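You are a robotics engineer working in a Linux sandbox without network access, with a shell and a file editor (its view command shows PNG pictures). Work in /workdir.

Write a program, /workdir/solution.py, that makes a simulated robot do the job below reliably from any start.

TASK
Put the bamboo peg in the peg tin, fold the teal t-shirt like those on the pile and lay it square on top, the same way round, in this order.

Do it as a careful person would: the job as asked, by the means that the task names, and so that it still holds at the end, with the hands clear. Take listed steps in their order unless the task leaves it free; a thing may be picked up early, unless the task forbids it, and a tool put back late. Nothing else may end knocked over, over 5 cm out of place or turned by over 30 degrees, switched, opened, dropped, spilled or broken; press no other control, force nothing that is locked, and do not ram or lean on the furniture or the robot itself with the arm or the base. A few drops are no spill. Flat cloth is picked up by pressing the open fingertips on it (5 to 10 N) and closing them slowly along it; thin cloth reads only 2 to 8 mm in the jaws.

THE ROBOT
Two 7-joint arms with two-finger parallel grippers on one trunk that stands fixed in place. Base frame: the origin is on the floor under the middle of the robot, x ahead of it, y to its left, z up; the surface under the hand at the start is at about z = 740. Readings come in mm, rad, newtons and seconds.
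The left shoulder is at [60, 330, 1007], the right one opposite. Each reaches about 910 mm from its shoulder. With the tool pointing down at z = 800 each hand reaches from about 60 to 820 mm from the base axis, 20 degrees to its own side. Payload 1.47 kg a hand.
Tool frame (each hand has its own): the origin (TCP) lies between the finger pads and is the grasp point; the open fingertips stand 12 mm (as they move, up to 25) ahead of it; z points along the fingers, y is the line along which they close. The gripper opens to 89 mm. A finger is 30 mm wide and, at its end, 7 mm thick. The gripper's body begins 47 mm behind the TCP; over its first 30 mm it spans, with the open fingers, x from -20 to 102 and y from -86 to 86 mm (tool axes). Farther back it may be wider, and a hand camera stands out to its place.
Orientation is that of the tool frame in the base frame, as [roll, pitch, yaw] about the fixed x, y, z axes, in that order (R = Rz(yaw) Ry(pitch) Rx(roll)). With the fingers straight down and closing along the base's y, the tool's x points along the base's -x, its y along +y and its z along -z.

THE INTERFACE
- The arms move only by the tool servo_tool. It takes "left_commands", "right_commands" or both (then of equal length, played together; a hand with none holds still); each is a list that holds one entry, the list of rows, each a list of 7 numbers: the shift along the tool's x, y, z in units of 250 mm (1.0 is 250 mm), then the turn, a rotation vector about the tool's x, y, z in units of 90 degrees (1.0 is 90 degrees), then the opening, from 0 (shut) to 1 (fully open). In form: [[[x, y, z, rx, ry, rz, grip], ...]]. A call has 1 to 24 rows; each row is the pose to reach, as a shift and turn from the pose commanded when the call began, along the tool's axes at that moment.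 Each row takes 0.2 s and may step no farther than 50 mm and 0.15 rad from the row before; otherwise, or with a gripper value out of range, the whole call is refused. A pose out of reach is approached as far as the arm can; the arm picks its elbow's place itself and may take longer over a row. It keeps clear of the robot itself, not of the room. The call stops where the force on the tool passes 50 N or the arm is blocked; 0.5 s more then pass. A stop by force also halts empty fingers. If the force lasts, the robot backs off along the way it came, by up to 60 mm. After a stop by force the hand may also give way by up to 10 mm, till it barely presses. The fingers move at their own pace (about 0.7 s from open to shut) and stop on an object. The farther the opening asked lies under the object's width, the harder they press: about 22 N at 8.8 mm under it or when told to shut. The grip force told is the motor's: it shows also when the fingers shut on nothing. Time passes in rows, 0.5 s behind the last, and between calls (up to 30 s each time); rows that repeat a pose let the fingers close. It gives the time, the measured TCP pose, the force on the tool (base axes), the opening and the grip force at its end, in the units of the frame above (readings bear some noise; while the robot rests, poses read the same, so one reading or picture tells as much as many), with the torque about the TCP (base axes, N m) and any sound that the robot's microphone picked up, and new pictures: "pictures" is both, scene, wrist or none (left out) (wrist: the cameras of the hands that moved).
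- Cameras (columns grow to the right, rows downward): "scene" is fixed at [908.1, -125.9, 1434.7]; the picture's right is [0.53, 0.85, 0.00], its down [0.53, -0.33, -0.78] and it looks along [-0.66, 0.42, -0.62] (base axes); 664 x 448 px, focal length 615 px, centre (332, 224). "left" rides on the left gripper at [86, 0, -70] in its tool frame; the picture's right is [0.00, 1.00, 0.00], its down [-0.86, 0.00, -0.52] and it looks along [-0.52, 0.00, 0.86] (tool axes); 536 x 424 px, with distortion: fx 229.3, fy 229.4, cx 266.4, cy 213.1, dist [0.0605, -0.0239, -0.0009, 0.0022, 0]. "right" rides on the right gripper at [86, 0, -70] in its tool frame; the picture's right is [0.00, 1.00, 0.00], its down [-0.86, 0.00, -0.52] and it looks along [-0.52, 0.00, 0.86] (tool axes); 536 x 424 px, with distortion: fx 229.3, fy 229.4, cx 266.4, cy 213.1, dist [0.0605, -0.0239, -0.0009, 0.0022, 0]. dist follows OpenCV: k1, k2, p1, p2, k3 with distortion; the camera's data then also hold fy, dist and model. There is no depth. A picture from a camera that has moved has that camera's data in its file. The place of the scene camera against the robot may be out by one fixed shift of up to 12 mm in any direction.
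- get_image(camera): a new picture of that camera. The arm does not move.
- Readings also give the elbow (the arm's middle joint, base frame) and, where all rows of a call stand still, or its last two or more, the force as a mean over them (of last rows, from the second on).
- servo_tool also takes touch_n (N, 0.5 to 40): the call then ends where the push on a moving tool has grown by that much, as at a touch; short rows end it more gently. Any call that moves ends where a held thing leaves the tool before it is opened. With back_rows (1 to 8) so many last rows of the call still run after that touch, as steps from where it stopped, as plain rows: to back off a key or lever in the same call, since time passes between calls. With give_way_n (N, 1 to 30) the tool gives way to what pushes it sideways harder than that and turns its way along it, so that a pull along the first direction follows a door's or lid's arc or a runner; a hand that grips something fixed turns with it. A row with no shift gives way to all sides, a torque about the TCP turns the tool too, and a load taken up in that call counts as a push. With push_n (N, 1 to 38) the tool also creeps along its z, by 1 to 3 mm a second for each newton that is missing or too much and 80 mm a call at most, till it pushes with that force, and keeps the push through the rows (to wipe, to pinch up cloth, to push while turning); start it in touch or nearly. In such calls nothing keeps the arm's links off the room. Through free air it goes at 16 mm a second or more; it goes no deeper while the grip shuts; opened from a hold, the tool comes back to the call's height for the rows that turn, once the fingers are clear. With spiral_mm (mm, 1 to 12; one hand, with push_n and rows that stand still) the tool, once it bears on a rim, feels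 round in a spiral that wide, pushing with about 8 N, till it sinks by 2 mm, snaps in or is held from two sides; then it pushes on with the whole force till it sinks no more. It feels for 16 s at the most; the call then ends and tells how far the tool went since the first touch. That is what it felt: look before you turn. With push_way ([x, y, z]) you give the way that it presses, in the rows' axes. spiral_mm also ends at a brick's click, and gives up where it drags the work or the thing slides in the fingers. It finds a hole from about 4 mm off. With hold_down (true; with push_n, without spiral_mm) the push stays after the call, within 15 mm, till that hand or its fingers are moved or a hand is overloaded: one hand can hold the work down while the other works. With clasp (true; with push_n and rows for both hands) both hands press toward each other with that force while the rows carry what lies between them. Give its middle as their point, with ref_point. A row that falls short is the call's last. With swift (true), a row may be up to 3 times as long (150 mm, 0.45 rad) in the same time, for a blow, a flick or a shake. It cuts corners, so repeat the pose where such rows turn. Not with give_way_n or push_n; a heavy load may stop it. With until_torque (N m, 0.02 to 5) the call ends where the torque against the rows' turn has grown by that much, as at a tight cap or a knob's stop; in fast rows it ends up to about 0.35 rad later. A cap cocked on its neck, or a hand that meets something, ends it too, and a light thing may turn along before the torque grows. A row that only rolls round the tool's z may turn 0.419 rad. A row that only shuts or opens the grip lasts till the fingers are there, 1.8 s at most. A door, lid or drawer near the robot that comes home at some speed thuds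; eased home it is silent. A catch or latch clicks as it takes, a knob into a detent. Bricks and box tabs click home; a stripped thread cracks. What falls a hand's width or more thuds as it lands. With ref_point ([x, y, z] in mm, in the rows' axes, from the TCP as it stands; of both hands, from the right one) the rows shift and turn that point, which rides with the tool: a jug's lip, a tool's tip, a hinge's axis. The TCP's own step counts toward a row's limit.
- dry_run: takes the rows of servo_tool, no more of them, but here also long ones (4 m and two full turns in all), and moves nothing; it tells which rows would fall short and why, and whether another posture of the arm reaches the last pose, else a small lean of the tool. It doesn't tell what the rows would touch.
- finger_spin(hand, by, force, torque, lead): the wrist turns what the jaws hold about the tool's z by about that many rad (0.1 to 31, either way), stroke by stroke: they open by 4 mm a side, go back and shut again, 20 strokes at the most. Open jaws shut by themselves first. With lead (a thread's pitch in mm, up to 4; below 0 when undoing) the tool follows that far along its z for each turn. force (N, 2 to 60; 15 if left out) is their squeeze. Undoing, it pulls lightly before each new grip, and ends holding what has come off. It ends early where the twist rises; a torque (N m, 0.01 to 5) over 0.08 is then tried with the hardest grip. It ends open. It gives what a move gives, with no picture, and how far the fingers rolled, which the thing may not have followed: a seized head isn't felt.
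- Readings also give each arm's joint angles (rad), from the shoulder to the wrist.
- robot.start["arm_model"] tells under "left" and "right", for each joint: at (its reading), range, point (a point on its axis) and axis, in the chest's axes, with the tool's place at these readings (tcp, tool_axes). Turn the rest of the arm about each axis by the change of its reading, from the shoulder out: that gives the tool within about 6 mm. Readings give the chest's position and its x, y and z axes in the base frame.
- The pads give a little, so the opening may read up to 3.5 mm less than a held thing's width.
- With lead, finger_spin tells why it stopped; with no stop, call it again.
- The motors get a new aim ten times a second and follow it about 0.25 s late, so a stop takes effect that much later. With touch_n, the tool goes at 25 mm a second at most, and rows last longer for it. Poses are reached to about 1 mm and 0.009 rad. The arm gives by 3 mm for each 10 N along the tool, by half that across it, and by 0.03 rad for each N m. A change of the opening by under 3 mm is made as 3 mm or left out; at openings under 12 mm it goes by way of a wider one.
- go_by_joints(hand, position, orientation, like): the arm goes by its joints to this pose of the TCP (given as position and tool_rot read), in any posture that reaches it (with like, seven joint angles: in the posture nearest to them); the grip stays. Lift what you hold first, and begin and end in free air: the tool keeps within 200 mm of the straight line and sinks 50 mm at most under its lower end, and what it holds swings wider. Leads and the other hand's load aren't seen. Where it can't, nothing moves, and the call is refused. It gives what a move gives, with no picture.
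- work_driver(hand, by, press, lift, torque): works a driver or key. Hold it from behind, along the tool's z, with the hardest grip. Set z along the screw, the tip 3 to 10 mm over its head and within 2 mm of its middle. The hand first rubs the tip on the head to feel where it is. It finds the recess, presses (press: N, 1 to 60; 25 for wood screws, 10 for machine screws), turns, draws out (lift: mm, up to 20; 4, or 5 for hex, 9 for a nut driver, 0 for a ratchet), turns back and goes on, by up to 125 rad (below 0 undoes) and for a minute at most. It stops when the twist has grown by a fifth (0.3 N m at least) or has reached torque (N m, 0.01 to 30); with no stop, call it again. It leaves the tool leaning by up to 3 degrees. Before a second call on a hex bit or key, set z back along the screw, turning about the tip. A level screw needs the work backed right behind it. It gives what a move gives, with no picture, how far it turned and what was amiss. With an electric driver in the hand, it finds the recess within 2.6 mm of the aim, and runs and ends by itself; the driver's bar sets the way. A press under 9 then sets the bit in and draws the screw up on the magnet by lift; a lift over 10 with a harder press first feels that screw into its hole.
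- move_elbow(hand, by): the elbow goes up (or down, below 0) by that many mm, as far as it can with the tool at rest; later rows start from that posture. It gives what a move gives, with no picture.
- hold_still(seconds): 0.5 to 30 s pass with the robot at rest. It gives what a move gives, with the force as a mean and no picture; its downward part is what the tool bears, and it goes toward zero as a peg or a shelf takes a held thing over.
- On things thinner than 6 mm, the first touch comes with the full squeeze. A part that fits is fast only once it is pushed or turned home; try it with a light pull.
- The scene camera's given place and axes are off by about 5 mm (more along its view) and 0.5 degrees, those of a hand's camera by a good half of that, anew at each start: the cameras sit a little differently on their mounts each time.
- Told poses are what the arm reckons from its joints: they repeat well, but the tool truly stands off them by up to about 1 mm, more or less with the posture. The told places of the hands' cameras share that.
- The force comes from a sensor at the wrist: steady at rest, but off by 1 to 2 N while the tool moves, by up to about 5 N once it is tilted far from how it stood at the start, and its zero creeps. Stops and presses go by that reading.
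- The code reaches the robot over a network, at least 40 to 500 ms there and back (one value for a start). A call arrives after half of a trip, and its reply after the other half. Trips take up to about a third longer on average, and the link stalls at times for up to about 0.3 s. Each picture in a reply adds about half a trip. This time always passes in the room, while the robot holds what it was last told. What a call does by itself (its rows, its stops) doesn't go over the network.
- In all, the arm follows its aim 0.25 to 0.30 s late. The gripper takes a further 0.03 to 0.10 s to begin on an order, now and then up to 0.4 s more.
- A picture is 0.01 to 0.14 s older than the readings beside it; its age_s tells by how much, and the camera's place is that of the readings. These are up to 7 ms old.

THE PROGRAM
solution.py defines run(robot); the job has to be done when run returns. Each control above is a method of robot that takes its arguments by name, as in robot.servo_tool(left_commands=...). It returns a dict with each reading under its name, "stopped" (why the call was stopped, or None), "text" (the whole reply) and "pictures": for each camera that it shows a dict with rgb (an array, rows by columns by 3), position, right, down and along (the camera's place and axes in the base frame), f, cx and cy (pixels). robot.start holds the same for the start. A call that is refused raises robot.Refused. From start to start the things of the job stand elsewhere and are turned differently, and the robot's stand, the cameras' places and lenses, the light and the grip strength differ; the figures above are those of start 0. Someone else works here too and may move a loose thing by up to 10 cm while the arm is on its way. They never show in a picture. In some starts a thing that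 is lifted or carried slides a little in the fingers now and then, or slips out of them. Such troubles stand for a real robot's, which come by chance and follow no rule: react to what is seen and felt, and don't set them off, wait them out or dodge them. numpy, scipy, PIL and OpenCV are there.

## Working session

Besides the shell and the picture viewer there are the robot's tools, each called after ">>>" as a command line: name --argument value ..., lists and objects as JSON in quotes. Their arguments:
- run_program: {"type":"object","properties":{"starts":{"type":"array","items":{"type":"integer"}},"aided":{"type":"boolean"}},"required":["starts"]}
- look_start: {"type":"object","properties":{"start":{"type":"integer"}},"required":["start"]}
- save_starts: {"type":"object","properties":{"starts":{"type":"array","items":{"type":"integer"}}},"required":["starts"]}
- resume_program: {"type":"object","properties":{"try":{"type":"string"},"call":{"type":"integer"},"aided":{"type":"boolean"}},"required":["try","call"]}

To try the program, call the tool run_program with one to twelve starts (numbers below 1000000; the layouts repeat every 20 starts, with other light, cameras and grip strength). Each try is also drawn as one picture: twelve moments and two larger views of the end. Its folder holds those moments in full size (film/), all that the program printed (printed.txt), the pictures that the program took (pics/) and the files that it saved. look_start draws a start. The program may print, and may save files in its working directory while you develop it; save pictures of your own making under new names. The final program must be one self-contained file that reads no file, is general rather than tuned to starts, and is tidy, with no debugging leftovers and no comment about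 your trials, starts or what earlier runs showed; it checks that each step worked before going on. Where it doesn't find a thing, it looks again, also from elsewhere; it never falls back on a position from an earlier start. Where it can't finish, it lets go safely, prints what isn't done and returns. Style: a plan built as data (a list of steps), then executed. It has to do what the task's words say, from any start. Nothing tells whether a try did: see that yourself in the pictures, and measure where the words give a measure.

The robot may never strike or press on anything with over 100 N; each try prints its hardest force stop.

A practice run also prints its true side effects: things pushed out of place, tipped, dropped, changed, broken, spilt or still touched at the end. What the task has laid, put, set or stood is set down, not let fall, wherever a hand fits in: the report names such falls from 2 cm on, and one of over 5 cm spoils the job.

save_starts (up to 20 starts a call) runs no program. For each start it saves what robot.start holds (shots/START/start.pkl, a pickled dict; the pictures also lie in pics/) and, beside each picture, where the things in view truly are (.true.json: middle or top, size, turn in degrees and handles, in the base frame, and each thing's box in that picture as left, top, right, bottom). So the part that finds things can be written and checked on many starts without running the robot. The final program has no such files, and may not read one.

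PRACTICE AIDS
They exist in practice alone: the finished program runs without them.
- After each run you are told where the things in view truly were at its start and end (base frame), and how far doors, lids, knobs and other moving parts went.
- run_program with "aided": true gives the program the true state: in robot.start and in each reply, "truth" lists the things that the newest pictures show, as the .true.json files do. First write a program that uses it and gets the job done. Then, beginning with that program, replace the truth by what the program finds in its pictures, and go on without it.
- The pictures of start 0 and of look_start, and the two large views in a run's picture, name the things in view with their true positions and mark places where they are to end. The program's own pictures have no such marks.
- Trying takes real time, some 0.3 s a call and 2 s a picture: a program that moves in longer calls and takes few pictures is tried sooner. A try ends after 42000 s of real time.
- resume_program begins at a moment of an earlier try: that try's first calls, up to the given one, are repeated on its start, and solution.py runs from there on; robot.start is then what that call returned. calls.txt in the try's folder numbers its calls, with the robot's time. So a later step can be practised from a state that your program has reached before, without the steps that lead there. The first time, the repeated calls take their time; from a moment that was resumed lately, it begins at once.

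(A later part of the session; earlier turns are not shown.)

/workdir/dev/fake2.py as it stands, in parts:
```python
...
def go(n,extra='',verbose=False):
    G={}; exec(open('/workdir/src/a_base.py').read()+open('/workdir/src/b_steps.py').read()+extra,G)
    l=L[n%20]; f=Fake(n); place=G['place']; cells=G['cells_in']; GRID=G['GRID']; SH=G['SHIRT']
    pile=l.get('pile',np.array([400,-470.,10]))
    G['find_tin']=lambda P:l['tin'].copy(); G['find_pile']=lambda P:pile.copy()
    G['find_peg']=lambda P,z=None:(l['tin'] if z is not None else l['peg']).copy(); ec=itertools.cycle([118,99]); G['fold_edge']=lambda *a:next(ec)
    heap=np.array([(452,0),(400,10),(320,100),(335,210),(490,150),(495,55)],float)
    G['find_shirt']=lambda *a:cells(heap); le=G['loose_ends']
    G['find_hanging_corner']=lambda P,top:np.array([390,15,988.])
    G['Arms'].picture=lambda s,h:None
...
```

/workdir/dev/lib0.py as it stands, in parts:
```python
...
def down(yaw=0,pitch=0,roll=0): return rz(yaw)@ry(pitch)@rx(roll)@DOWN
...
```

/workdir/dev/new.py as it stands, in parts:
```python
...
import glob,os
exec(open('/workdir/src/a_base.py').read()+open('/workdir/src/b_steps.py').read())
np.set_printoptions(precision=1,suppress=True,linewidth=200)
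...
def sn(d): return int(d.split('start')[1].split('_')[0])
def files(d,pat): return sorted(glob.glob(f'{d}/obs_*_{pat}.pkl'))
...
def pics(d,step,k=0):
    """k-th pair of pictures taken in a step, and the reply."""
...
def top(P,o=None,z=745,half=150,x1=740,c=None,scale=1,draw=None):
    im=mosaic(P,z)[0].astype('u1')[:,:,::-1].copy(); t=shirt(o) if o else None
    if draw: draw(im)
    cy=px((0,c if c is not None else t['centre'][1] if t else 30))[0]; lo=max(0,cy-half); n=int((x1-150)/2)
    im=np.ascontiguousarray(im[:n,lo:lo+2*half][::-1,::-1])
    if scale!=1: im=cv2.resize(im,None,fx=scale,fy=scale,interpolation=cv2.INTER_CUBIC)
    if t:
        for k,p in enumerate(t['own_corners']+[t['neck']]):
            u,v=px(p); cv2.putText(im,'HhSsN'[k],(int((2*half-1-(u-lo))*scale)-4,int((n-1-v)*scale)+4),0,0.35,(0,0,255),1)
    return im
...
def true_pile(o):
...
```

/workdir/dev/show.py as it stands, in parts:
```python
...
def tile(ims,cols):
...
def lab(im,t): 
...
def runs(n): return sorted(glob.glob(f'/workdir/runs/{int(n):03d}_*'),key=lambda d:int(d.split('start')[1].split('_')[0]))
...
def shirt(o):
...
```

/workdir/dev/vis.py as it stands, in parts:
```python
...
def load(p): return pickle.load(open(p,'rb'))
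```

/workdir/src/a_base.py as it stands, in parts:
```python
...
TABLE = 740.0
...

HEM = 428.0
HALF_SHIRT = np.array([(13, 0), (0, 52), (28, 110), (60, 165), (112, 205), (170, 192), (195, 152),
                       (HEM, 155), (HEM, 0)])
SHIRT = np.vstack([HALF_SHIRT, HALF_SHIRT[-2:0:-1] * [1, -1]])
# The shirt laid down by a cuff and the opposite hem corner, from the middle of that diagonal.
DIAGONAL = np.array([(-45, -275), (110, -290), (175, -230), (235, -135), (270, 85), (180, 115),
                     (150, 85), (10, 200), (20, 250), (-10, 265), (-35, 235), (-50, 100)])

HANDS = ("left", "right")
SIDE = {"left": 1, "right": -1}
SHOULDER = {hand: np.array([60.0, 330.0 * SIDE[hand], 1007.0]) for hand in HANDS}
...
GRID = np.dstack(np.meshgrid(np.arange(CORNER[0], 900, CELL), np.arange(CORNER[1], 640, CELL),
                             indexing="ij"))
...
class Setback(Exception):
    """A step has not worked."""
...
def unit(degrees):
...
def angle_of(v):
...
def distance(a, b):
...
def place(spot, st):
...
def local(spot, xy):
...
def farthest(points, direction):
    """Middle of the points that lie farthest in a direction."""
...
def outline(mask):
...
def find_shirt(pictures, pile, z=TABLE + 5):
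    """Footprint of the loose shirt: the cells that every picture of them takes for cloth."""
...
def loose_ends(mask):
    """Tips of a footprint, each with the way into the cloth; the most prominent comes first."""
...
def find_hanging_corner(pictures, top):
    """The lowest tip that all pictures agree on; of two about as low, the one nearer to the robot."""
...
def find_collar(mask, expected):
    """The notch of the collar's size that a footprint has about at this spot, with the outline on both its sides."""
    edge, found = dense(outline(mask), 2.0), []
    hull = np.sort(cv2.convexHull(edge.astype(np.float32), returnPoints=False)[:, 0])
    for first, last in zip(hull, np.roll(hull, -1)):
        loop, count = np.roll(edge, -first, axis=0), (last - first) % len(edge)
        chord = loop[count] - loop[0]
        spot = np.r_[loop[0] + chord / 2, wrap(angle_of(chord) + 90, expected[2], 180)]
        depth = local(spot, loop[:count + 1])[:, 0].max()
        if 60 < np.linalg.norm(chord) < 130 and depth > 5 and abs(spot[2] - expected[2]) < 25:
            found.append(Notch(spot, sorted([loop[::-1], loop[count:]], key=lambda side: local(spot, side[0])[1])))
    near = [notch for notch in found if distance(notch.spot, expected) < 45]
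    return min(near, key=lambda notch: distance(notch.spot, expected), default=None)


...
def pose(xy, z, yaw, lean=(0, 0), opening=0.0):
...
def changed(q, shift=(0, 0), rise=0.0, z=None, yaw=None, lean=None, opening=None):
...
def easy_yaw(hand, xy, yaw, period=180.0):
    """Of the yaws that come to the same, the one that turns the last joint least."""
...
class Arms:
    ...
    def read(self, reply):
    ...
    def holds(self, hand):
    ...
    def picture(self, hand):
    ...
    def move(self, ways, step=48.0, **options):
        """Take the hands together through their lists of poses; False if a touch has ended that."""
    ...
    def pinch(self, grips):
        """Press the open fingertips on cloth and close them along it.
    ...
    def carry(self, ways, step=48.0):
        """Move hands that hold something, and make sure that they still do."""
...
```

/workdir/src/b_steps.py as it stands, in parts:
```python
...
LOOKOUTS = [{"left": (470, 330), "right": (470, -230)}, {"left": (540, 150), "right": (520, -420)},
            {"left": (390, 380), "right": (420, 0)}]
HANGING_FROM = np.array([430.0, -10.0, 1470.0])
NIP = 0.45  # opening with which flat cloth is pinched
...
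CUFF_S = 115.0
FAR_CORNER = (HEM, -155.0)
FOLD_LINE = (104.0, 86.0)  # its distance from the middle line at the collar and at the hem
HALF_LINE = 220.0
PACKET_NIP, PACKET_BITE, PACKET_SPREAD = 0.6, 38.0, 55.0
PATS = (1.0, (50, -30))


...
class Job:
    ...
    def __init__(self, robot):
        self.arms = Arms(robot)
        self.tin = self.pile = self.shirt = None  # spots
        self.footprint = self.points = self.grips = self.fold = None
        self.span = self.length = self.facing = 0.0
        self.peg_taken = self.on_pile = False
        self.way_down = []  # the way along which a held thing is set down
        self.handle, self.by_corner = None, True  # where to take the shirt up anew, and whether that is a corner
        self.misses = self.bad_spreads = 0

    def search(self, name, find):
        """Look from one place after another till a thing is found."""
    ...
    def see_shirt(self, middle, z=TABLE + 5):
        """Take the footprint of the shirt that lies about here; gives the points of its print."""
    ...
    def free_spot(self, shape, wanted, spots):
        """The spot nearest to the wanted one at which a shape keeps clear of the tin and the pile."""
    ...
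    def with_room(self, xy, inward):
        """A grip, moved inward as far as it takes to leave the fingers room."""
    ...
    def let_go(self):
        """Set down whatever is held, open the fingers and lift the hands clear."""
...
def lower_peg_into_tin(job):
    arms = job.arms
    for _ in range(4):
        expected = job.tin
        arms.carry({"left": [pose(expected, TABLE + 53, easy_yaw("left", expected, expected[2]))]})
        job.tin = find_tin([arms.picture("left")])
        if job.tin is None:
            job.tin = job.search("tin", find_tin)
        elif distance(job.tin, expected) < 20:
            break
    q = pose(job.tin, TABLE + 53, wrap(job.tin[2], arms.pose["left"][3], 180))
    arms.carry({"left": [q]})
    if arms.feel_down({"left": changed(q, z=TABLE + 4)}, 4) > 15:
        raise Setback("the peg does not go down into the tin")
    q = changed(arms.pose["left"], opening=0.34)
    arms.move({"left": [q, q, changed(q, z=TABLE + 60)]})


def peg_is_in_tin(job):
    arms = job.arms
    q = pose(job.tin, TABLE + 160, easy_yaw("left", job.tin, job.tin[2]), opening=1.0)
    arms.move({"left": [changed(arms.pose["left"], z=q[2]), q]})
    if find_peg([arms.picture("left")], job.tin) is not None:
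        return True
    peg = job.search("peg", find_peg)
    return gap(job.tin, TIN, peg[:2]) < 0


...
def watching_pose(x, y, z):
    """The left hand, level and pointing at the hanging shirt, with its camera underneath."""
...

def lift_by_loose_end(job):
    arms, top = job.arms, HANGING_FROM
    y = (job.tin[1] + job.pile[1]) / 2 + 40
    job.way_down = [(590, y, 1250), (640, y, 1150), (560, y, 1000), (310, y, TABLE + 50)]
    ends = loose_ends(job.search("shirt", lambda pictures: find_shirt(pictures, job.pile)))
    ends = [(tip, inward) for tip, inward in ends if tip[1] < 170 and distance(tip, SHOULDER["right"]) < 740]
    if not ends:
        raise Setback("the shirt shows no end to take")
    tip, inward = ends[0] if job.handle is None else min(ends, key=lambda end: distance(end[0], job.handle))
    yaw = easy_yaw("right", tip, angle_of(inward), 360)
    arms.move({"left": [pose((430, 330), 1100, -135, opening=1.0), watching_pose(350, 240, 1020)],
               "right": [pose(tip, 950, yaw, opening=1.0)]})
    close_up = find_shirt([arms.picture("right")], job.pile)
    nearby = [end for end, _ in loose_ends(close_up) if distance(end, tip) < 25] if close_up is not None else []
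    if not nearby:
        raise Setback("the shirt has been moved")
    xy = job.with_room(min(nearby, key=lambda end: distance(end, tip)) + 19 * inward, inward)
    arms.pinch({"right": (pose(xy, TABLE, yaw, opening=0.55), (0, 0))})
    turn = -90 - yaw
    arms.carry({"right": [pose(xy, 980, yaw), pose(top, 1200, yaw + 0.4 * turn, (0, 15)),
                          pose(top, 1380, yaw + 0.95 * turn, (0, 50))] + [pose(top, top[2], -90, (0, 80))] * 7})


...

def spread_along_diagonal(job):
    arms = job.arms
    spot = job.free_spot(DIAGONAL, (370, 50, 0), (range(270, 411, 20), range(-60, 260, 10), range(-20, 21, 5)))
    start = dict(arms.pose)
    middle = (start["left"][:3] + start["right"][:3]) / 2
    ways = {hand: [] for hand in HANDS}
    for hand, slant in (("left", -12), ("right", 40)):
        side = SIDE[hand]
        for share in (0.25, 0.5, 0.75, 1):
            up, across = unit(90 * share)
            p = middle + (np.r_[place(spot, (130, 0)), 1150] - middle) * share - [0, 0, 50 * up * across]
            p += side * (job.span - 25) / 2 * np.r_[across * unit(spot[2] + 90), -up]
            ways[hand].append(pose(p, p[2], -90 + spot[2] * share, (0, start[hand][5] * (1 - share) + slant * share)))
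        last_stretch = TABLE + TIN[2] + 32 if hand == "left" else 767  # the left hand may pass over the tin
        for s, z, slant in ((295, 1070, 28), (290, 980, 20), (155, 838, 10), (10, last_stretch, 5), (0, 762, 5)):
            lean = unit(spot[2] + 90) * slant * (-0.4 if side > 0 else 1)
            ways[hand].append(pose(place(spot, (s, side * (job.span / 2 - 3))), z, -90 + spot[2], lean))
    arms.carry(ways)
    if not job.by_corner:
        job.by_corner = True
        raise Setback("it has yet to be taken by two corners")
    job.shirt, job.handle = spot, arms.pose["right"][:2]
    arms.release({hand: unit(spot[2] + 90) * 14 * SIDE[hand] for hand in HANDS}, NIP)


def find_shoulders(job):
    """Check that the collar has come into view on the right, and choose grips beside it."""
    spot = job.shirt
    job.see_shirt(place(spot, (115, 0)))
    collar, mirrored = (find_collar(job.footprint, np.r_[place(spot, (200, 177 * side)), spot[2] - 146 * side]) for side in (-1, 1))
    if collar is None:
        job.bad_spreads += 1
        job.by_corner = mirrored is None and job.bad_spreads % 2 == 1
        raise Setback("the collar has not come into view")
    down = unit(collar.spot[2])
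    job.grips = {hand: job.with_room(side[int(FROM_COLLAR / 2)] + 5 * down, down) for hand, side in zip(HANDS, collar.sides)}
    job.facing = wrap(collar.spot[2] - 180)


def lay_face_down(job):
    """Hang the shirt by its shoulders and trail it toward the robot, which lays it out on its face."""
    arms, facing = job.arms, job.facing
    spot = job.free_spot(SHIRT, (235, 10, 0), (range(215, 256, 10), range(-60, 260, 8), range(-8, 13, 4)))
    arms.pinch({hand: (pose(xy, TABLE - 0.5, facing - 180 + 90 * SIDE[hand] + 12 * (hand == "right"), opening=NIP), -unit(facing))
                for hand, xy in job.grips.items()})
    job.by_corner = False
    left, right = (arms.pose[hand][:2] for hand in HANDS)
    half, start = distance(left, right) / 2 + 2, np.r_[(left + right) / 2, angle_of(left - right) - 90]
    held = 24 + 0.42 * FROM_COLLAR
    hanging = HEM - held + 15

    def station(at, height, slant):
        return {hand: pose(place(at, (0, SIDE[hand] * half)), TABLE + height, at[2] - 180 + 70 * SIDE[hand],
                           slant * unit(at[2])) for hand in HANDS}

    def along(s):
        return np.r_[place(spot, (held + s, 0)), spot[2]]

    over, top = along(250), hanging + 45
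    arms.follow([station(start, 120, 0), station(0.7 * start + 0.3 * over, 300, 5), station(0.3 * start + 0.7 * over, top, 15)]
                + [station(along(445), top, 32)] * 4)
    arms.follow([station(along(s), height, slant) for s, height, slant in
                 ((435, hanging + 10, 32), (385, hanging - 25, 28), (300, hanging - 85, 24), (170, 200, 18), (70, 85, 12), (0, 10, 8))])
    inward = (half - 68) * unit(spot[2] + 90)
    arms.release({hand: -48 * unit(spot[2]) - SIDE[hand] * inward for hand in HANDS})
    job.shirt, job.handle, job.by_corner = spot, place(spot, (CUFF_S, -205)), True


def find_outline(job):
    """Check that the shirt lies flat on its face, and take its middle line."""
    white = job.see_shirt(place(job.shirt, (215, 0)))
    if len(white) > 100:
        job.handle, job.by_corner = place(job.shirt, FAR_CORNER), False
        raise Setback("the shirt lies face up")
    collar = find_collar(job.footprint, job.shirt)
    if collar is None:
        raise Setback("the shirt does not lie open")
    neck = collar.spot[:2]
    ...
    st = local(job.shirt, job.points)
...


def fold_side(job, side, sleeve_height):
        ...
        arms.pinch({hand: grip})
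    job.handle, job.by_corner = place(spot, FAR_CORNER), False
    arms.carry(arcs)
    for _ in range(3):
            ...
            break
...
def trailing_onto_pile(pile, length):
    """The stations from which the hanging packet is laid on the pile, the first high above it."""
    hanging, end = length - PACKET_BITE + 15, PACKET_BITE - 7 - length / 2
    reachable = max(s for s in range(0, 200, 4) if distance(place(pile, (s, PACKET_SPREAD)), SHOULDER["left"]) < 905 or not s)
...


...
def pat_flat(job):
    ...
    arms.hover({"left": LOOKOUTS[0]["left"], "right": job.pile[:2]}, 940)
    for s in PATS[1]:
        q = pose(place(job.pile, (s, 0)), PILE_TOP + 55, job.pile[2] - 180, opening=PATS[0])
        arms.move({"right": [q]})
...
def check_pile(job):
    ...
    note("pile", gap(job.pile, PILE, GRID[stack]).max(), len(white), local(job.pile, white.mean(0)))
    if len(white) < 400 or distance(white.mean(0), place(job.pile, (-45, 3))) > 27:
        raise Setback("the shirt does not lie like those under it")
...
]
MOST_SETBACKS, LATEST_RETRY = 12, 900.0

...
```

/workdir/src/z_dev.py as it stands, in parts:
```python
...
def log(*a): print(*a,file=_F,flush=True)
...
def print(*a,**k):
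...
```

```bash
cd /workdir; cat > dev/spreads.py <<'E'
exec(open('/workdir/dev/new.py').read())
import re,pickle
out=[]
for n in (16,17,18):
  for d in runs(n):
    txt=open(d+'/log.txt').read()
    F=files(d,'find_shoulders.right')
    # spread spot before each find_shoulders
    spots=[];last=None;span=None
    for l in txt.split('\n'):
        m=re.match(r'\s+spot \[(.*?)\]',l)
        if m: last=np.array(m.group(1).split(),float)
        if re.search(r'obs \d+ find_shoulders.right',l): spots.append(last)
    for k in range(len(F)):
        o,P=pics(d,'find_shoulders',k)
        pile=true_pile(load(files(d,'find_things.right')[0])) if 0 else None
        m=re.findall(r'find_pile \[(.*?)\]',txt); pile=np.array(m[0].split(),float)
        out.append(dict(start=sn(d),k=k,P=P,t=shirt(o),spot=spots[k] if k<len(spots) else None,pile=pile))
pickle.dump(out,open('/tmp/spreads.pkl','wb')); print(len(out),sum(x['spot'] is None for x in out))
ims=[]
for x in out:
    if x['k']>0 or x['start']==717:
        ims.append(lab(top(x['P'],{'truth':[x['t']]},half=165,x1=720,c=x['spot'][1]),f"{x['start']}.{x['k']}"))
cv2.imwrite('v/a.jpg',tile(ims,6))
E
python3 dev/spreads.py
```

```text
61 0
```

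View /workdir/v/a.jpg

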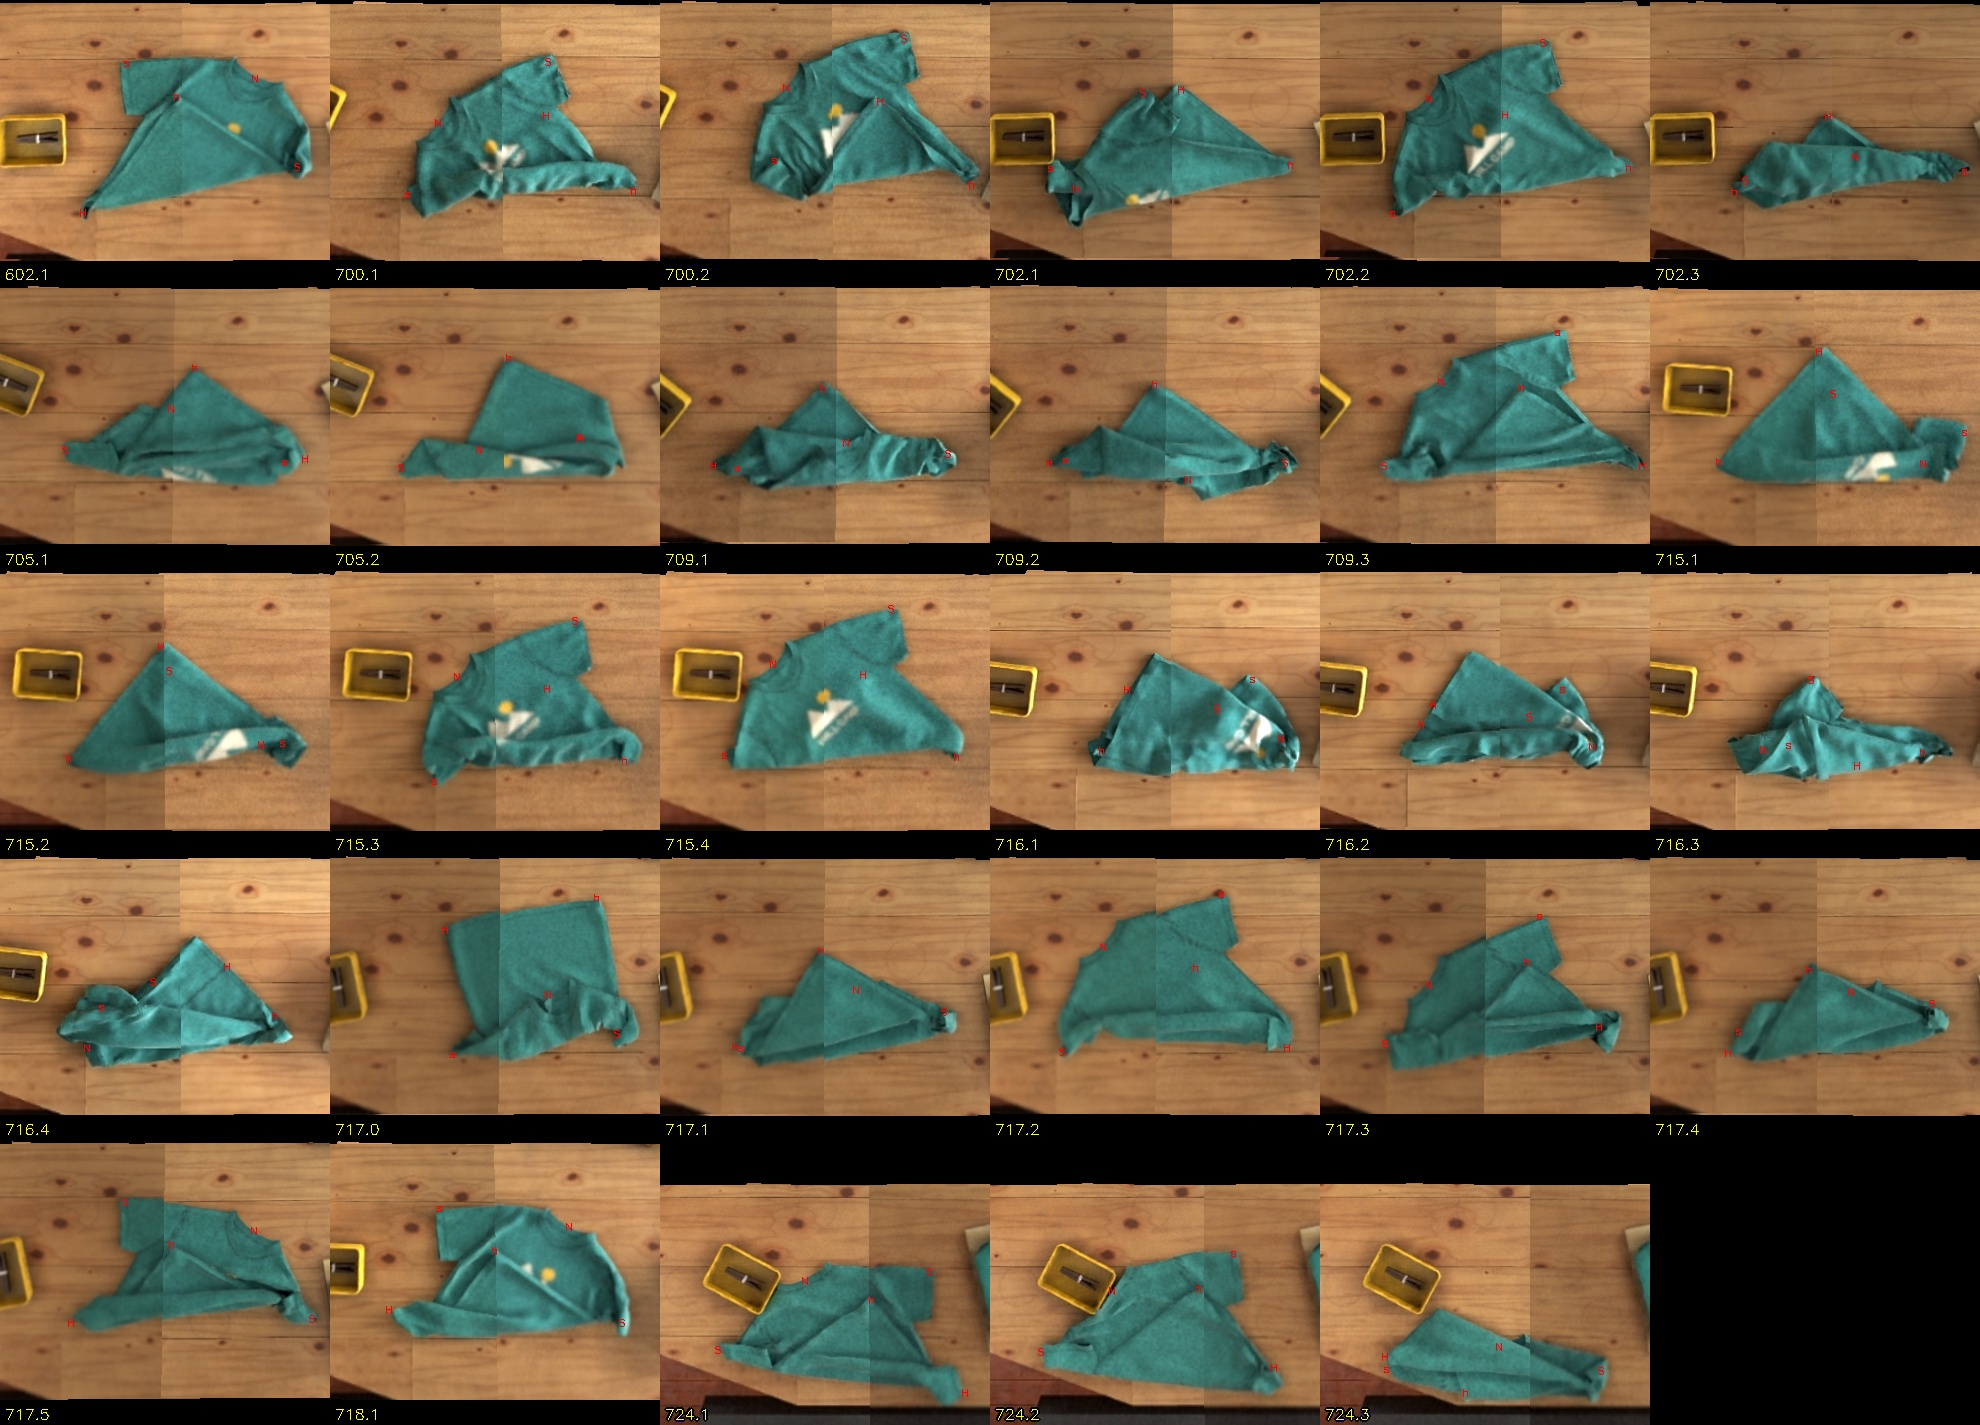

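```bash
cd /workdir; cat > dev/spreads2.py <<'E'
exec(open('/workdir/dev/new.py').read().replace("read()+open('/workdir/src/b_steps.py').read())","read().replace('expected) < 45','expected) < 65')+open('/workdir/src/b_steps.py').read())"))
import pickle
X=pickle.load(open('/tmp/spreads.pkl','rb'))
im=np.full((700,900,3),255,'u1'); f=lambda st:np.c_[450-st[:,1]*1.3,550-st[:,0]*1.3].astype('i4')
for x in X:
    spot=x['spot']; fp=find_shirt(x['P'],x['pile']); x['fp']=fp
    c=[find_collar(fp,np.r_[place(spot,e[:2]),spot[2]+e[2]]) for e in ((200,-177,146),(140,95,227))]
    s=[None if k is None else np.r_[local(spot,k.spot[:2]),k.spot[2]-spot[2]].round() for k in c]
    ap=farthest(GRID[fp],unit(spot[2]-15)); e=min(loose_ends(fp),key=lambda e:distance(e[0],ap))[0]
    oc=np.array(x['t']['own_corners']); dd=np.linalg.norm(oc[:,:2]-e,axis=1)
    print(x['start'],x['k'],s,'N',local(spot,x['t']['neck'][:2]).round(),'apex','HhSs'[dd.argmin()],dd.min().round(),e.round())
    if c[1] is not None or (x['start'],x['k']) in((709,3),(717,2),(717,3),(700,1),(700,2)): cv2.polylines(im,[f(local(spot,outline(fp)))],True,(200,0,0),1)
cv2.polylines(im,[f(DIAGONAL*[1,-1])],True,(0,0,255),2)
for s in range(-100,400,100): cv2.line(im,tuple(f(np.array([[s,-330]]))[0].tolist()),tuple(f(np.array([[s,330]]))[0].tolist()),(200,200,200))
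for t in range(-300,400,100): cv2.line(im,tuple(f(np.array([[-100,t]]))[0].tolist()),tuple(f(np.array([[400,t]]))[0].tolist()),(200,200,200))
cv2.imwrite('v/a.png',im); pickle.dump(X,open('/tmp/spreads.pkl','wb'))
E
python3 dev/spreads2.py
```

```text
500 0 [array([ 204., -169.,  147.]), None] N [ 196. -172.] apex h 164.0 [603. -34.]
504 0 [array([ 207., -190.,  147.]), None] N [ 198. -187.] apex h 164.0 [493.  15.]
505 0 [array([ 204., -186.,  152.]), None] N [ 197. -186.] apex h 158.0 [599. -87.]
509 0 [array([ 196., -172.,  143.]), None] N [ 185. -171.] apex h 164.0 [597. -61.]
510 0 [array([ 210., -179.,  146.]), None] N [ 204. -176.] apex h 165.0 [611. -81.]
511 0 [array([ 208., -187.,  147.]), None] N [ 199. -185.] apex h 181.0 [587.  97.]
516 0 [array([ 204., -192.,  151.]), None] N [ 198. -189.] apex h 157.0 [600. -35.]
517 0 [array([ 198., -194.,  148.]), None] N [ 197. -191.] apex h 168.0 [596. -90.]
518 0 [array([ 201., -190.,  144.]), None] N [ 196. -191.] apex h 169.0 [603. -97.]
519 0 [array([ 207., -183.,  141.]), None] N [ 199. -181.] apex s 8.0 [567. 202.]
601 0 [array([ 196., -172.,  149.]), None] N [ 188. -164.] apex h 113.0 [593. -76.]
602 0 [array([ 204., -174.,  145.]), None] N [ 194. -173.] apex h 157.0 [616.  21.]
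602 1 [array([ 187., -199.,  148.]), None] N [ 176. -198.] apex h 129.0 [597.  -5.]
604 0 [array([ 198., -179.,  143.]), None] N [ 190. -171.] apex h 181.0 [473.  36.]
606 0 [array([ 198., -162.,  146.]), None] N [ 191. -162.] apex h 181.0 [474. -16.]
608 0 [array([ 202., -181.,  141.]), None] N [ 193. -178.] apex h 184.0 [ 604. -121.]
611 0 [array([ 200., -181.,  142.]), None] N [ 191. -176.] apex h 179.0 [503. 102.]
612 0 [array([ 205., -174.,  141.]), None] N [ 196. -174.] apex h 177.0 [485.  50.]
613 0 [array([ 198., -156.,  141.]), None] N [ 190. -155.] apex h 177.0 [519. -66.]
614 0 [array([ 206., -202.,  147.]), None] N [ 199. -197.] apex h 170.0 [509.  42.]
615 0 [array([ 207., -196.,  151.]), None] N [ 197. -195.] apex h 161.0 [604. -98.]
619 0 [array([ 200., -158.,  148.]), None] N [ 197. -159.] apex h 158.0 [445.  66.]
700 0 [array([ 201., -194.,  148.]), None] N [ 196. -188.] apex h 173.0 [599. -69.]
700 1 [None, array([109., 116., 234.])] N [103. 112.] apex S 12.0 [600. -39.]
700 2 [None, array([180.,  82., 228.])] N [174.  76.] apex S 10.0 [643. -89.]
702 0 [array([ 188., -158.,  153.]), None] N [ 178. -162.] apex h 165.0 [591.  38.]
702 1 [None, None] N [-14. 158.] apex H 11.0 [546.  85.]
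702 2 [None, array([169., 102., 223.])] N [160.  95.] apex S 8.0 [633.   5.]
702 3 [None, None] N [ 28. -84.] apex H 2.0 [487. 104.]
703 0 [array([ 207., -176.,  148.]), None] N [ 198. -178.] apex h 177.0 [605. -82.]
705 0 [array([ 208., -177.,  147.]), None] N [ 200. -177.] apex h 179.0 [607. -43.]
705 1 [None, None] N [102. -13.] apex h 5.0 [550.  29.]
705 2 [None, None] N [20. 31.] apex h 5.0 [570.  60.]
707 0 [array([ 203., -172.,  148.]), None] N [ 194. -173.] apex h 169.0 [611.   5.]
709 0 [array([ 203., -182.,  147.]), None] N [ 193. -181.] apex h 182.0 [603. -36.]
709 1 [None, None] N [ 34. -44.] apex h 10.0 [519.  95.]
709 2 [None, None] N [-41. -69.] apex h 1.0 [519.  97.]
709 3 [None, array([166.,  93., 224.])] N [156.  86.] apex s 7.0 [626. -56.]
710 0 [array([ 197., -156.,  143.]), None] N [ 192. -158.] apex h 142.0 [607. -33.]
715 0 [array([ 188., -146.,  142.]), None] N [ 186. -143.] apex h 190.0 [589. -57.]
715 1 [None, None] N [  -7. -217.] apex H 9.0 [586.  30.]
715 2 [None, None] N [  -1. -195.] apex H 5.0 [565.  51.]
715 3 [None, array([141.,  77., 226.])] N [137.  73.] apex S 9.0 [ 610. -118.]
715 4 [None, array([167., 105., 227.])] N [162. 102.] apex S 11.0 [632. -89.]
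716 0 [array([ 202., -193.,  153.]), None] N [ 197. -190.] apex h 161.0 [597. -33.]
716 1 [None, None] N [  11. -253.] apex s 5.0 [500. -85.]
716 2 [None, None] N [  -5. -216.] apex H 128.0 [553. 138.]
716 3 [None, None] N [-10. 102.] apex S 10.0 [504. 108.]
716 4 [None, None] N [-35. 153.] apex H 81.0 [548.  46.]
717 0 [None, None] N [  70. -108.] apex h 6.0 [ 627. -137.]
717 1 [None, None] N [ 73. -71.] apex h 9.0 [520.  62.]
717 2 [None, array([176.,  89., 222.])] N [174.  87.] apex s 11.0 [635. -74.]
717 3 [None, array([100., 105., 230.])] N [ 99. 103.] apex s 9.0 [592. -49.]
717 4 [None, None] N [ 70. -79.] apex h 10.0 [489.  69.]
717 5 [array([ 158., -195.,  139.]), None] N [ 152. -194.] apex h 139.0 [575. -78.]
718 0 [array([ 198., -164.,  147.]), None] N [ 194. -162.] apex h 165.0 [597. -69.]
718 1 [array([ 179., -152.,  153.]), None] N [ 175. -150.] apex h 127.0 [573. -55.]
724 0 [array([ 196., -181.,  145.]), None] N [ 187. -179.] apex h 179.0 [469.  46.]
724 1 [None, array([167.,  72., 215.])] N [158.  66.] apex s 6.0 [455.  -7.]
724 2 [None, None] N [130. 109.] apex s 4.0 [493.  58.]
724 3 [None, None] N [ 42. -23.] apex S 17.0 [270. -35.]
```

View /workdir/v/a.png

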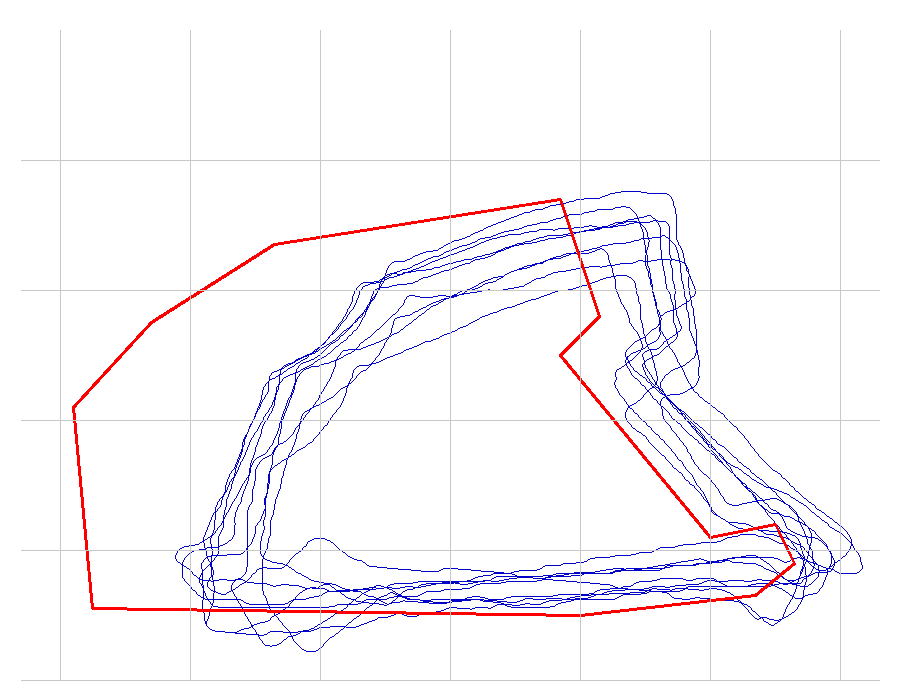

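```bash
cd /workdir; cp src/a_base.py src/a_base_018.bak; cp src/b_steps.py src/b_steps_018.bak
python3 - <<'E'
a=open('src/a_base.py').read(); b=open('src/b_steps.py').read()
def rep(s,o,n):
    assert s.count(o)==1,(s.count(o),o); return s.replace(o,n)
a=rep(a,'''# The shirt laid down by a cuff and the opposite hem corner, from the middle of that diagonal.
DIAGONAL = np.array([(-45, -275), (110, -290), (175, -230), (235, -135), (270, 85), (180, 115),
                     (150, 85), (10, 200), (20, 250), (-10, 265), (-35, 235), (-50, 100)])
''','''# The shirt laid down by a cuff and the opposite hem corner, from the middle of that diagonal:
# its outline and the spot of its collar, with the cuff in the right hand and in the left one.
Spread = namedtuple("Spread", "outline collar")
CUFF_RIGHT = Spread(np.array([(-45, -275), (110, -290), (175, -230), (235, -135), (270, 85), (180, 115), (150, 85),
                              (10, 200), (20, 250), (-10, 265), (-35, 235), (-50, 100)]), (200, -177, 146))
CUFF_LEFT = Spread(np.array([(-55, -260), (10, -300), (120, -170), (150, -190), (270, -172), (275, -130),
                             (222, 50), (135, 140), (15, 235), (-35, 235), (-60, 190)]), (145, 95, 227))
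''')
a=rep(a,"expected) < 45]","expected) < 65]")
b=rep(b,'''PATS = (1.0, (50, -30))
''','')
b=rep(b,'''        self.handle, self.by_corner = None, True  # where to take the shirt up anew, and whether that is a corner
        self.misses = self.bad_spreads = 0
''','''        self.handle = None  # where to take the shirt up anew
        self.misses = 0
''')
i=b.index('def lift_by_loose_end'); j=b.index('def spread_along_diagonal')
b=b[:i]+'''def choose_end(job):
    """The loose end nearest to the handle, or else the most prominent: the hand for it, its tip and its way in."""
    ends = loose_ends(job.search("shirt", lambda pictures: find_shirt(pictures, job.pile)))
    ends = [("right" if tip[1] < 170 else "left", tip, inward) for tip, inward in ends]
    ends = [end for end in ends if distance(end[1], SHOULDER[end[0]]) < 740]
    if not ends:
        raise Setback("the shirt shows no end to take")
    return min(ends, key=lambda end: end[0] == "left" if job.handle is None else distance(end[1], job.handle))


def pinch_loose_end(job):
    """Go over an end, choose anew if it is no longer there, and pinch it."""
    arms, tip = job.arms, (0, 0)
    for _ in range(3):
        before, (hand, tip, inward) = tip, choose_end(job)
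        yaw = easy_yaw(hand, tip, angle_of(inward), 360)
        waiting = {other: [pose(xy, 1170, -180, opening=1.0)] for other, xy in LOOKOUTS[0].items()}
        arms.move({**waiting, hand: [pose(tip, 950, yaw, opening=1.0)]})
        close_up = find_shirt([arms.picture(hand)], job.pile)
        nearby = [] if close_up is None else [end for end, _ in loose_ends(close_up) if distance(end, tip) < 25]
        if nearby or distance(tip, before) < 15:
            break
    xy = job.with_room(min(nearby, key=lambda end: distance(end, tip), default=tip) + 19 * inward, inward)
    arms.pinch({hand: (pose(xy, TABLE, yaw, opening=0.55), (0, 0))})


def lift_by_loose_end(job):
    """Hang the shirt from the right hand; an end on the far side is first brought over by the left one."""
    arms, top = job.arms, HANGING_FROM
    y = min((job.tin[1] + job.pile[1]) / 2 + 40, 130)
    job.way_down = [(590, y, 1250), (640, y, 1150), (560, y, 1000), (310, y, TABLE + 50)]
    pinch_loose_end(job)
    if arms.holds("left"):
        job.let_go()
        pinch_loose_end(job)
    if not arms.holds("right"):
        raise Setback("its end is out of the right hand's reach")
    q = arms.pose["right"]
    turn = -90 - q[3]
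    arms.carry({"right": [pose(q, 980, q[3]), pose(top, 1200, q[3] + 0.4 * turn, (0, 15)),
                          pose(top, 1380, q[3] + 0.95 * turn, (0, 50))] + [pose(top, top[2], -90, (0, 80))] * 2})


def catch_hanging_corner(job):
    arms, top, heights = job.arms, HANGING_FROM, itertools.cycle((1020, 1170, 1070))
    z = next(heights)
    arms.move({"left": [pose((430, 330), 1100, -135, opening=1.0), watching_pose(350, 240, z)]})
    for _ in range(4):
        pictures = []
        for x, up in ((335, 0), (510, 0), (425, -40)):
            arms.move({"left": [watching_pose(x, 208, z + up)]})
            pictures.append(arms.picture("left"))
        corner = find_hanging_corner(pictures, top)
        if corner is None:
            z = next(heights)
            continue
        held = corner + 12 * (top - corner) / np.linalg.norm(top - corner)
        q = pose(held - [0, 15, 0], held[2] - 4, -90, (0, -75), 0.8)
        below = [changed(q, (0, 170), -45), changed(q, rise=-50), changed(q, rise=-25), q]
        arms.move({"left": below + [changed(q, rise=0.3 * i, opening=0.8 * (i < 2)) for i in range(1, 6)]})
        if arms.holds("left"):
            job.span = np.linalg.norm(top - held)
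            return
        arms.move({"left": [q, q] + below[::-1]})
    raise Setback("the hanging corner could not be caught")


'''+b[j:]
b=rep(b,'''    arms = job.arms
    spot = job.free_spot(DIAGONAL, (370, 50, 0),''','''    """Draw the two corners apart and trail the shirt down. Once laid, it is taken up anew by a hem corner."""
    arms, expected = job.arms, CUFF_RIGHT if job.shirt is None else CUFF_LEFT
    spot = job.free_spot(expected.outline, (370, 50, 0),''')
b=rep(b,'''    if not job.by_corner:
        job.by_corner = True
        raise Setback("it has yet to be taken by two corners")
    job.shirt, job.handle = spot, arms.pose["right"][:2]
''','''    if job.span < 400:
        raise Setback("it has not fallen open yet")
    job.shirt = spot
''')
i=b.index('def find_shoulders'); j=b.index('    down = unit(collar.spot[2])')
b=b[:i]+'''def find_shoulders(job):
    """Check that the collar has come into view, and choose grips beside it."""
    spot = job.shirt
    job.see_shirt(place(spot, (115, 0)))
    job.handle = farthest(job.points, unit(spot[2] - 15))
    notches = (find_collar(job.footprint, np.r_[place(spot, (s, t)), spot[2] + turn])
               for s, t, turn in (CUFF_RIGHT.collar, CUFF_LEFT.collar))
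    collar = next(filter(None, notches), None)
    if collar is None:
        raise Setback("the collar has not come into view")
'''+b[j:]
b=rep(b,'''pose(xy, TABLE - 0.5, facing - 180 + 90 * SIDE[hand] + 12 * (hand == "right"), opening=NIP), -unit(facing))
                for hand, xy in job.grips.items()})
    job.by_corner = False
''','''pose(xy, TABLE - 0.5, np.clip(facing + 90 * SIDE[hand], -112, 112) - 180, opening=NIP), -unit(facing))
                for hand, xy in job.grips.items()})
''')
b=rep(b,"job.shirt, job.handle, job.by_corner = spot, place(spot, (CUFF_S, -205)), True","job.shirt, job.handle = spot, place(spot, (HEM, -HALF_HEM))")
b=rep(b,"job.handle, job.by_corner = place(job.shirt, FAR_CORNER), False","job.handle = place(job.shirt, (HEM, HALF_HEM))")
b=rep(b,"    job.handle, job.by_corner = place(spot, FAR_CORNER), False\n","")
b=rep(b,"FAR_CORNER = (HEM, -155.0)\n","")
a=rep(a,"HEM = 428.0","HEM, HALF_HEM = 428.0, 155.0"); a=rep(a,"(HEM, 155), (HEM, 0)","(HEM, HALF_HEM), (HEM, 0)")
b=rep(b,"PACKET_BITE - 7 - length / 2","PACKET_BITE - 11 - length / 2")
b=rep(b,"place(job.pile, (-45, 3))","place(job.pile, (-42, 4))")
b=rep(b,"for s in PATS[1]:","for s in (40, -5, -50):"); b=rep(b,"opening=PATS[0]","opening=1.0")
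b=rep(b,"LATEST_RETRY = 12, 900.0","LATEST_RETRY = 12, 600.0")
open('src/a_base.py','w').write(a); open('src/b_steps.py','w').write(b)
E
grep -n "by_corner\|DIAGONAL\|FAR_CORNER\|PATS" src/a_base.py src/b_steps.py; grep -c "find_hanging_corner None" runs/01[5-8]*/log.txt | grep -v ":0"; ls -la /tmp/hang.pkl; cat dev/hang.py | head -40; cat dev/fake.py | head -90
```

```text
runs/016_start504/log.txt:1
runs/016_start513/log.txt:1
runs/016_start516/log.txt:1
runs/016_start517/log.txt:1
runs/017_start615/log.txt:1
runs/018_start700/log.txt:1
runs/018_start702/log.txt:1
runs/018_start703/log.txt:9
runs/018_start705/log.txt:7
runs/018_start707/log.txt:8
runs/018_start709/log.txt:1
runs/018_start710/log.txt:6
runs/018_start724/log.txt:1
-rw-r--r-- 1 agent agent 262029818 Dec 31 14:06 /tmp/hang.pkl
exec(open('/workdir/dev/new.py').read())
import pickle
S=[]
for n in (15,17,18):
  for d in runs(n):
    F=files(d,'catch_hanging_corner.left'); g=rgain(d)['left']
    for i in range(0,len(F)-2,3):
        O=[load(f) for f in F[i:i+3]]; t=[shirt(o) for o in O if shirt(o)]
        if not t: continue
        C=np.array(t[-1]['own_corners']+[t[-1]['neck']])
        S.append(dict(n=sn(d),i=i//3,o=int(os.path.basename(F[i+2])[4:7]),P=[gained(o['pictures']['left'],g) for o in O],C=C))
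pickle.dump(S,open('/tmp/hang.pkl','wb')); print(len(S))
top=np.array([430,-10,1470.])
ims=[]
for s in S:
    if (s['n'],s['i']) in ((717,0),(410,0),(403,0),(709,3),(717,1),(608,0)):
        for p in s['P']:
            im=np.clip(p['rgb'][:,:,::-1]*1.6,0,255).astype('u1').copy(); u,v=project(p,s['C']); c=int(np.mean(project(p,[[430,-10,1020]])[0]))
            im=cv2.resize(im,None,fx=1.5,fy=1.5,interpolation=cv2.INTER_CUBIC)
            for j in(0,3): cv2.putText(im,'HhSs'[j],(int(u[j]*1.5)-4,int(v[j]*1.5)+4),0,0.45,(0,0,255),1)
            lo=int(np.clip(c*1.5-150,0,504)); ims.append(lab(np.ascontiguousarray(im[90:390,lo:lo+300][::-1,::-1]),f"{s['n']} {s['i']}"))
cv2.imwrite('v/a.jpg',tile(ims,6))
"""Kinematic stand-in for the robot: catches crashes, too-long rows and joint limits."""
import sys,os,json,pickle,copy,runpy,numpy as np
sys.path.insert(0,'/workdir/dev')
from kin import *
class Refused(Exception): pass
class Fake:
    Refused=Refused
    def __init__(s,n,start=None):
        s.start=start or pickle.load(open(f'/workdir/shots/{n%20}/start.pkl','rb'))
        if 'truth' not in s.start:
            s.start['truth']=sum((json.load(open(f'/workdir/shots/{n%20}/pics/000_{c}.true.json'))['things'] for c in('scene','left','right')),[])
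        s.K={h:Kin(h) for h in HANDS}; s.q={h:np.array(s.start[h+'_joint angles']) for h in HANDS}
        s.p={h:np.array(s.start[h+'_position']) for h in HANDS}; s.R={h:Rot.from_euler('xyz',s.start[h+'_tool_rot']).as_matrix() for h in HANDS}
        s.g={h:s.start[h+'_grip_width'] for h in HANDS}; s.t=0; s.n=0
    def reply(s,pics=None,stop=None):
        o={k:v for k,v in s.start.items() if k!='pictures'}; o['time']=s.t; o['stopped']=stop; o['text']=''; o['pictures']=s.start['pictures'] if pics else {}
        for h in HANDS:
            o[h+'_position']=list(s.p[h]); o[h+'_tool_rot']=list(Rot.from_matrix(s.R[h]).as_euler('xyz')); o[h+'_grip_width']=max(s.g[h],4.); o[h+'_joint angles']=list(s.q[h])
        return o
    def servo_tool(s,left_commands=None,right_commands=None,pictures=None,swift=False,touch_n=None,**kw):
        s.n+=1; stop=None; N=0; s.track={h:[] for h in HANDS}
        for h,c in (('left',left_commands),('right',right_commands)):
            if c is None: continue
            rows=np.array(c[0]); assert 1<=len(rows)<=24; N=len(rows)
            p0,R0=s.p[h],s.R[h]; k=3 if swift else 1; warned=False
            for i,r in enumerate(rows):
                p=p0+R0@r[:3]*250; R=R0@Rot.from_rotvec(r[3:6]*np.pi/2).as_matrix()
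                v=Rot.from_matrix(s.R[h].T@R).as_rotvec(); lim=0.419 if np.linalg.norm(v[:2])<1e-3 else 0.15*k
                if np.linalg.norm(p-s.p[h])>50*k or np.linalg.norm(v)>lim or not 0<=r[6]<=1: raise Refused(f'call {s.n} row {i+1} {h} {np.linalg.norm(p-s.p[h])} {v}')
                pass
                q=s.q[h]; K=s.K[h]
                p1,R1,P,A=K.fk(q); J=np.vstack([np.cross(A,p1-P).T/300,A.T]); nul=np.linalg.svd(J)[2][-1]
                gr=-np.array([0,0,1,0,0.3,0,0])*q-((q-K.rng.mean(1))/(np.ptp(K.rng,axis=1)/2))**7*2
                q,ok=K.ik(p,R,q+nul*np.clip(nul@gr*0.2,-.05,.05))
                if not ok and not warned: print(f'!! call {s.n} row {i+1} {h} unreachable',np.round(p),np.round(q,2),file=sys.stderr); warned=True
                s.q[h]=q; s.p[h]=p; s.R[h]=R; s.g[h]=r[6]*88.8; s.track[h].append(q)
        s.t+=N*.2+.7; s.clearance()
        return s.reply(pictures,stop)
    def clearance(s):
        T=s.track; n=max(len(T[h]) for h in HANDS); worst=(1e9,)
        for i in range(n):
            pts={}
            for h in HANDS:
                q=T[h][min(i,len(T[h])-1)] if T[h] else s.q[h]; p,R,P,A=s.K[h].fk(q); sh=np.array([60,330*(1 if h=='left' else -1),1007.]); wr=p-211*R[:,2]
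                ch=[sh,P[3],wr,p-80*R[:,2]]; pts[h]=np.vstack([np.linspace(a,b,8) for a,b in zip(ch,ch[1:])])
            D=np.linalg.norm(pts['left'][:,None]-pts['right'][None],axis=2); worst=min(worst,(round(D.min()),i,*np.unravel_index(D.argmin(),D.shape)))
        if worst[0]<140: print('   close call',s.n,[int(x) for x in worst],np.round(s.p['left']),np.round(s.p['right']),file=sys.stderr)
    def go_by_joints(s,hand,position,orientation,like=None):
        R=Rot.from_euler('xyz',orientation).as_matrix(); q,ok=s.K[hand].ik(np.array(position),R,like if like is not None else s.q[hand],200)
        if not ok: print('!! go_by_joints unreachable',hand,position,file=sys.stderr)
        s.q[hand]=q; s.p[hand]=np.array(position); s.R[hand]=R; s.t+=3; s.n+=1; return s.reply()
    def get_image(s,camera): s.t+=.3; return s.reply(True)
    def hold_still(s,seconds): s.t+=seconds; return s.reply()
if __name__=='__main__':
    import io,contextlib
    for n in map(int,sys.argv[1:]):
        d=f'/tmp/fake/000_start{n}'; os.makedirs(d,exist_ok=True); os.chdir(d)
        import glob; src=[x for x in glob.glob('/workdir/runs/00[56]_start*') if int(x.split('start')[1])%20==n%20]
        f=Fake(n); o=pickle.load(open(sorted(src)[-1]+'/obs_000_survey.pkl','rb')); f.start['pictures']={**f.start['pictures'],**o['pictures']}; f.start['pictures']={k:f.start['pictures'][k] for k in ('left','right','scene')}; print('start',n,file=sys.stderr)
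        with contextlib.redirect_stdout(io.StringIO()): runpy.run_path('/workdir/solution.py')['run'](f)
        print('   time',round(f.t),'calls',f.n,file=sys.stderr)
```

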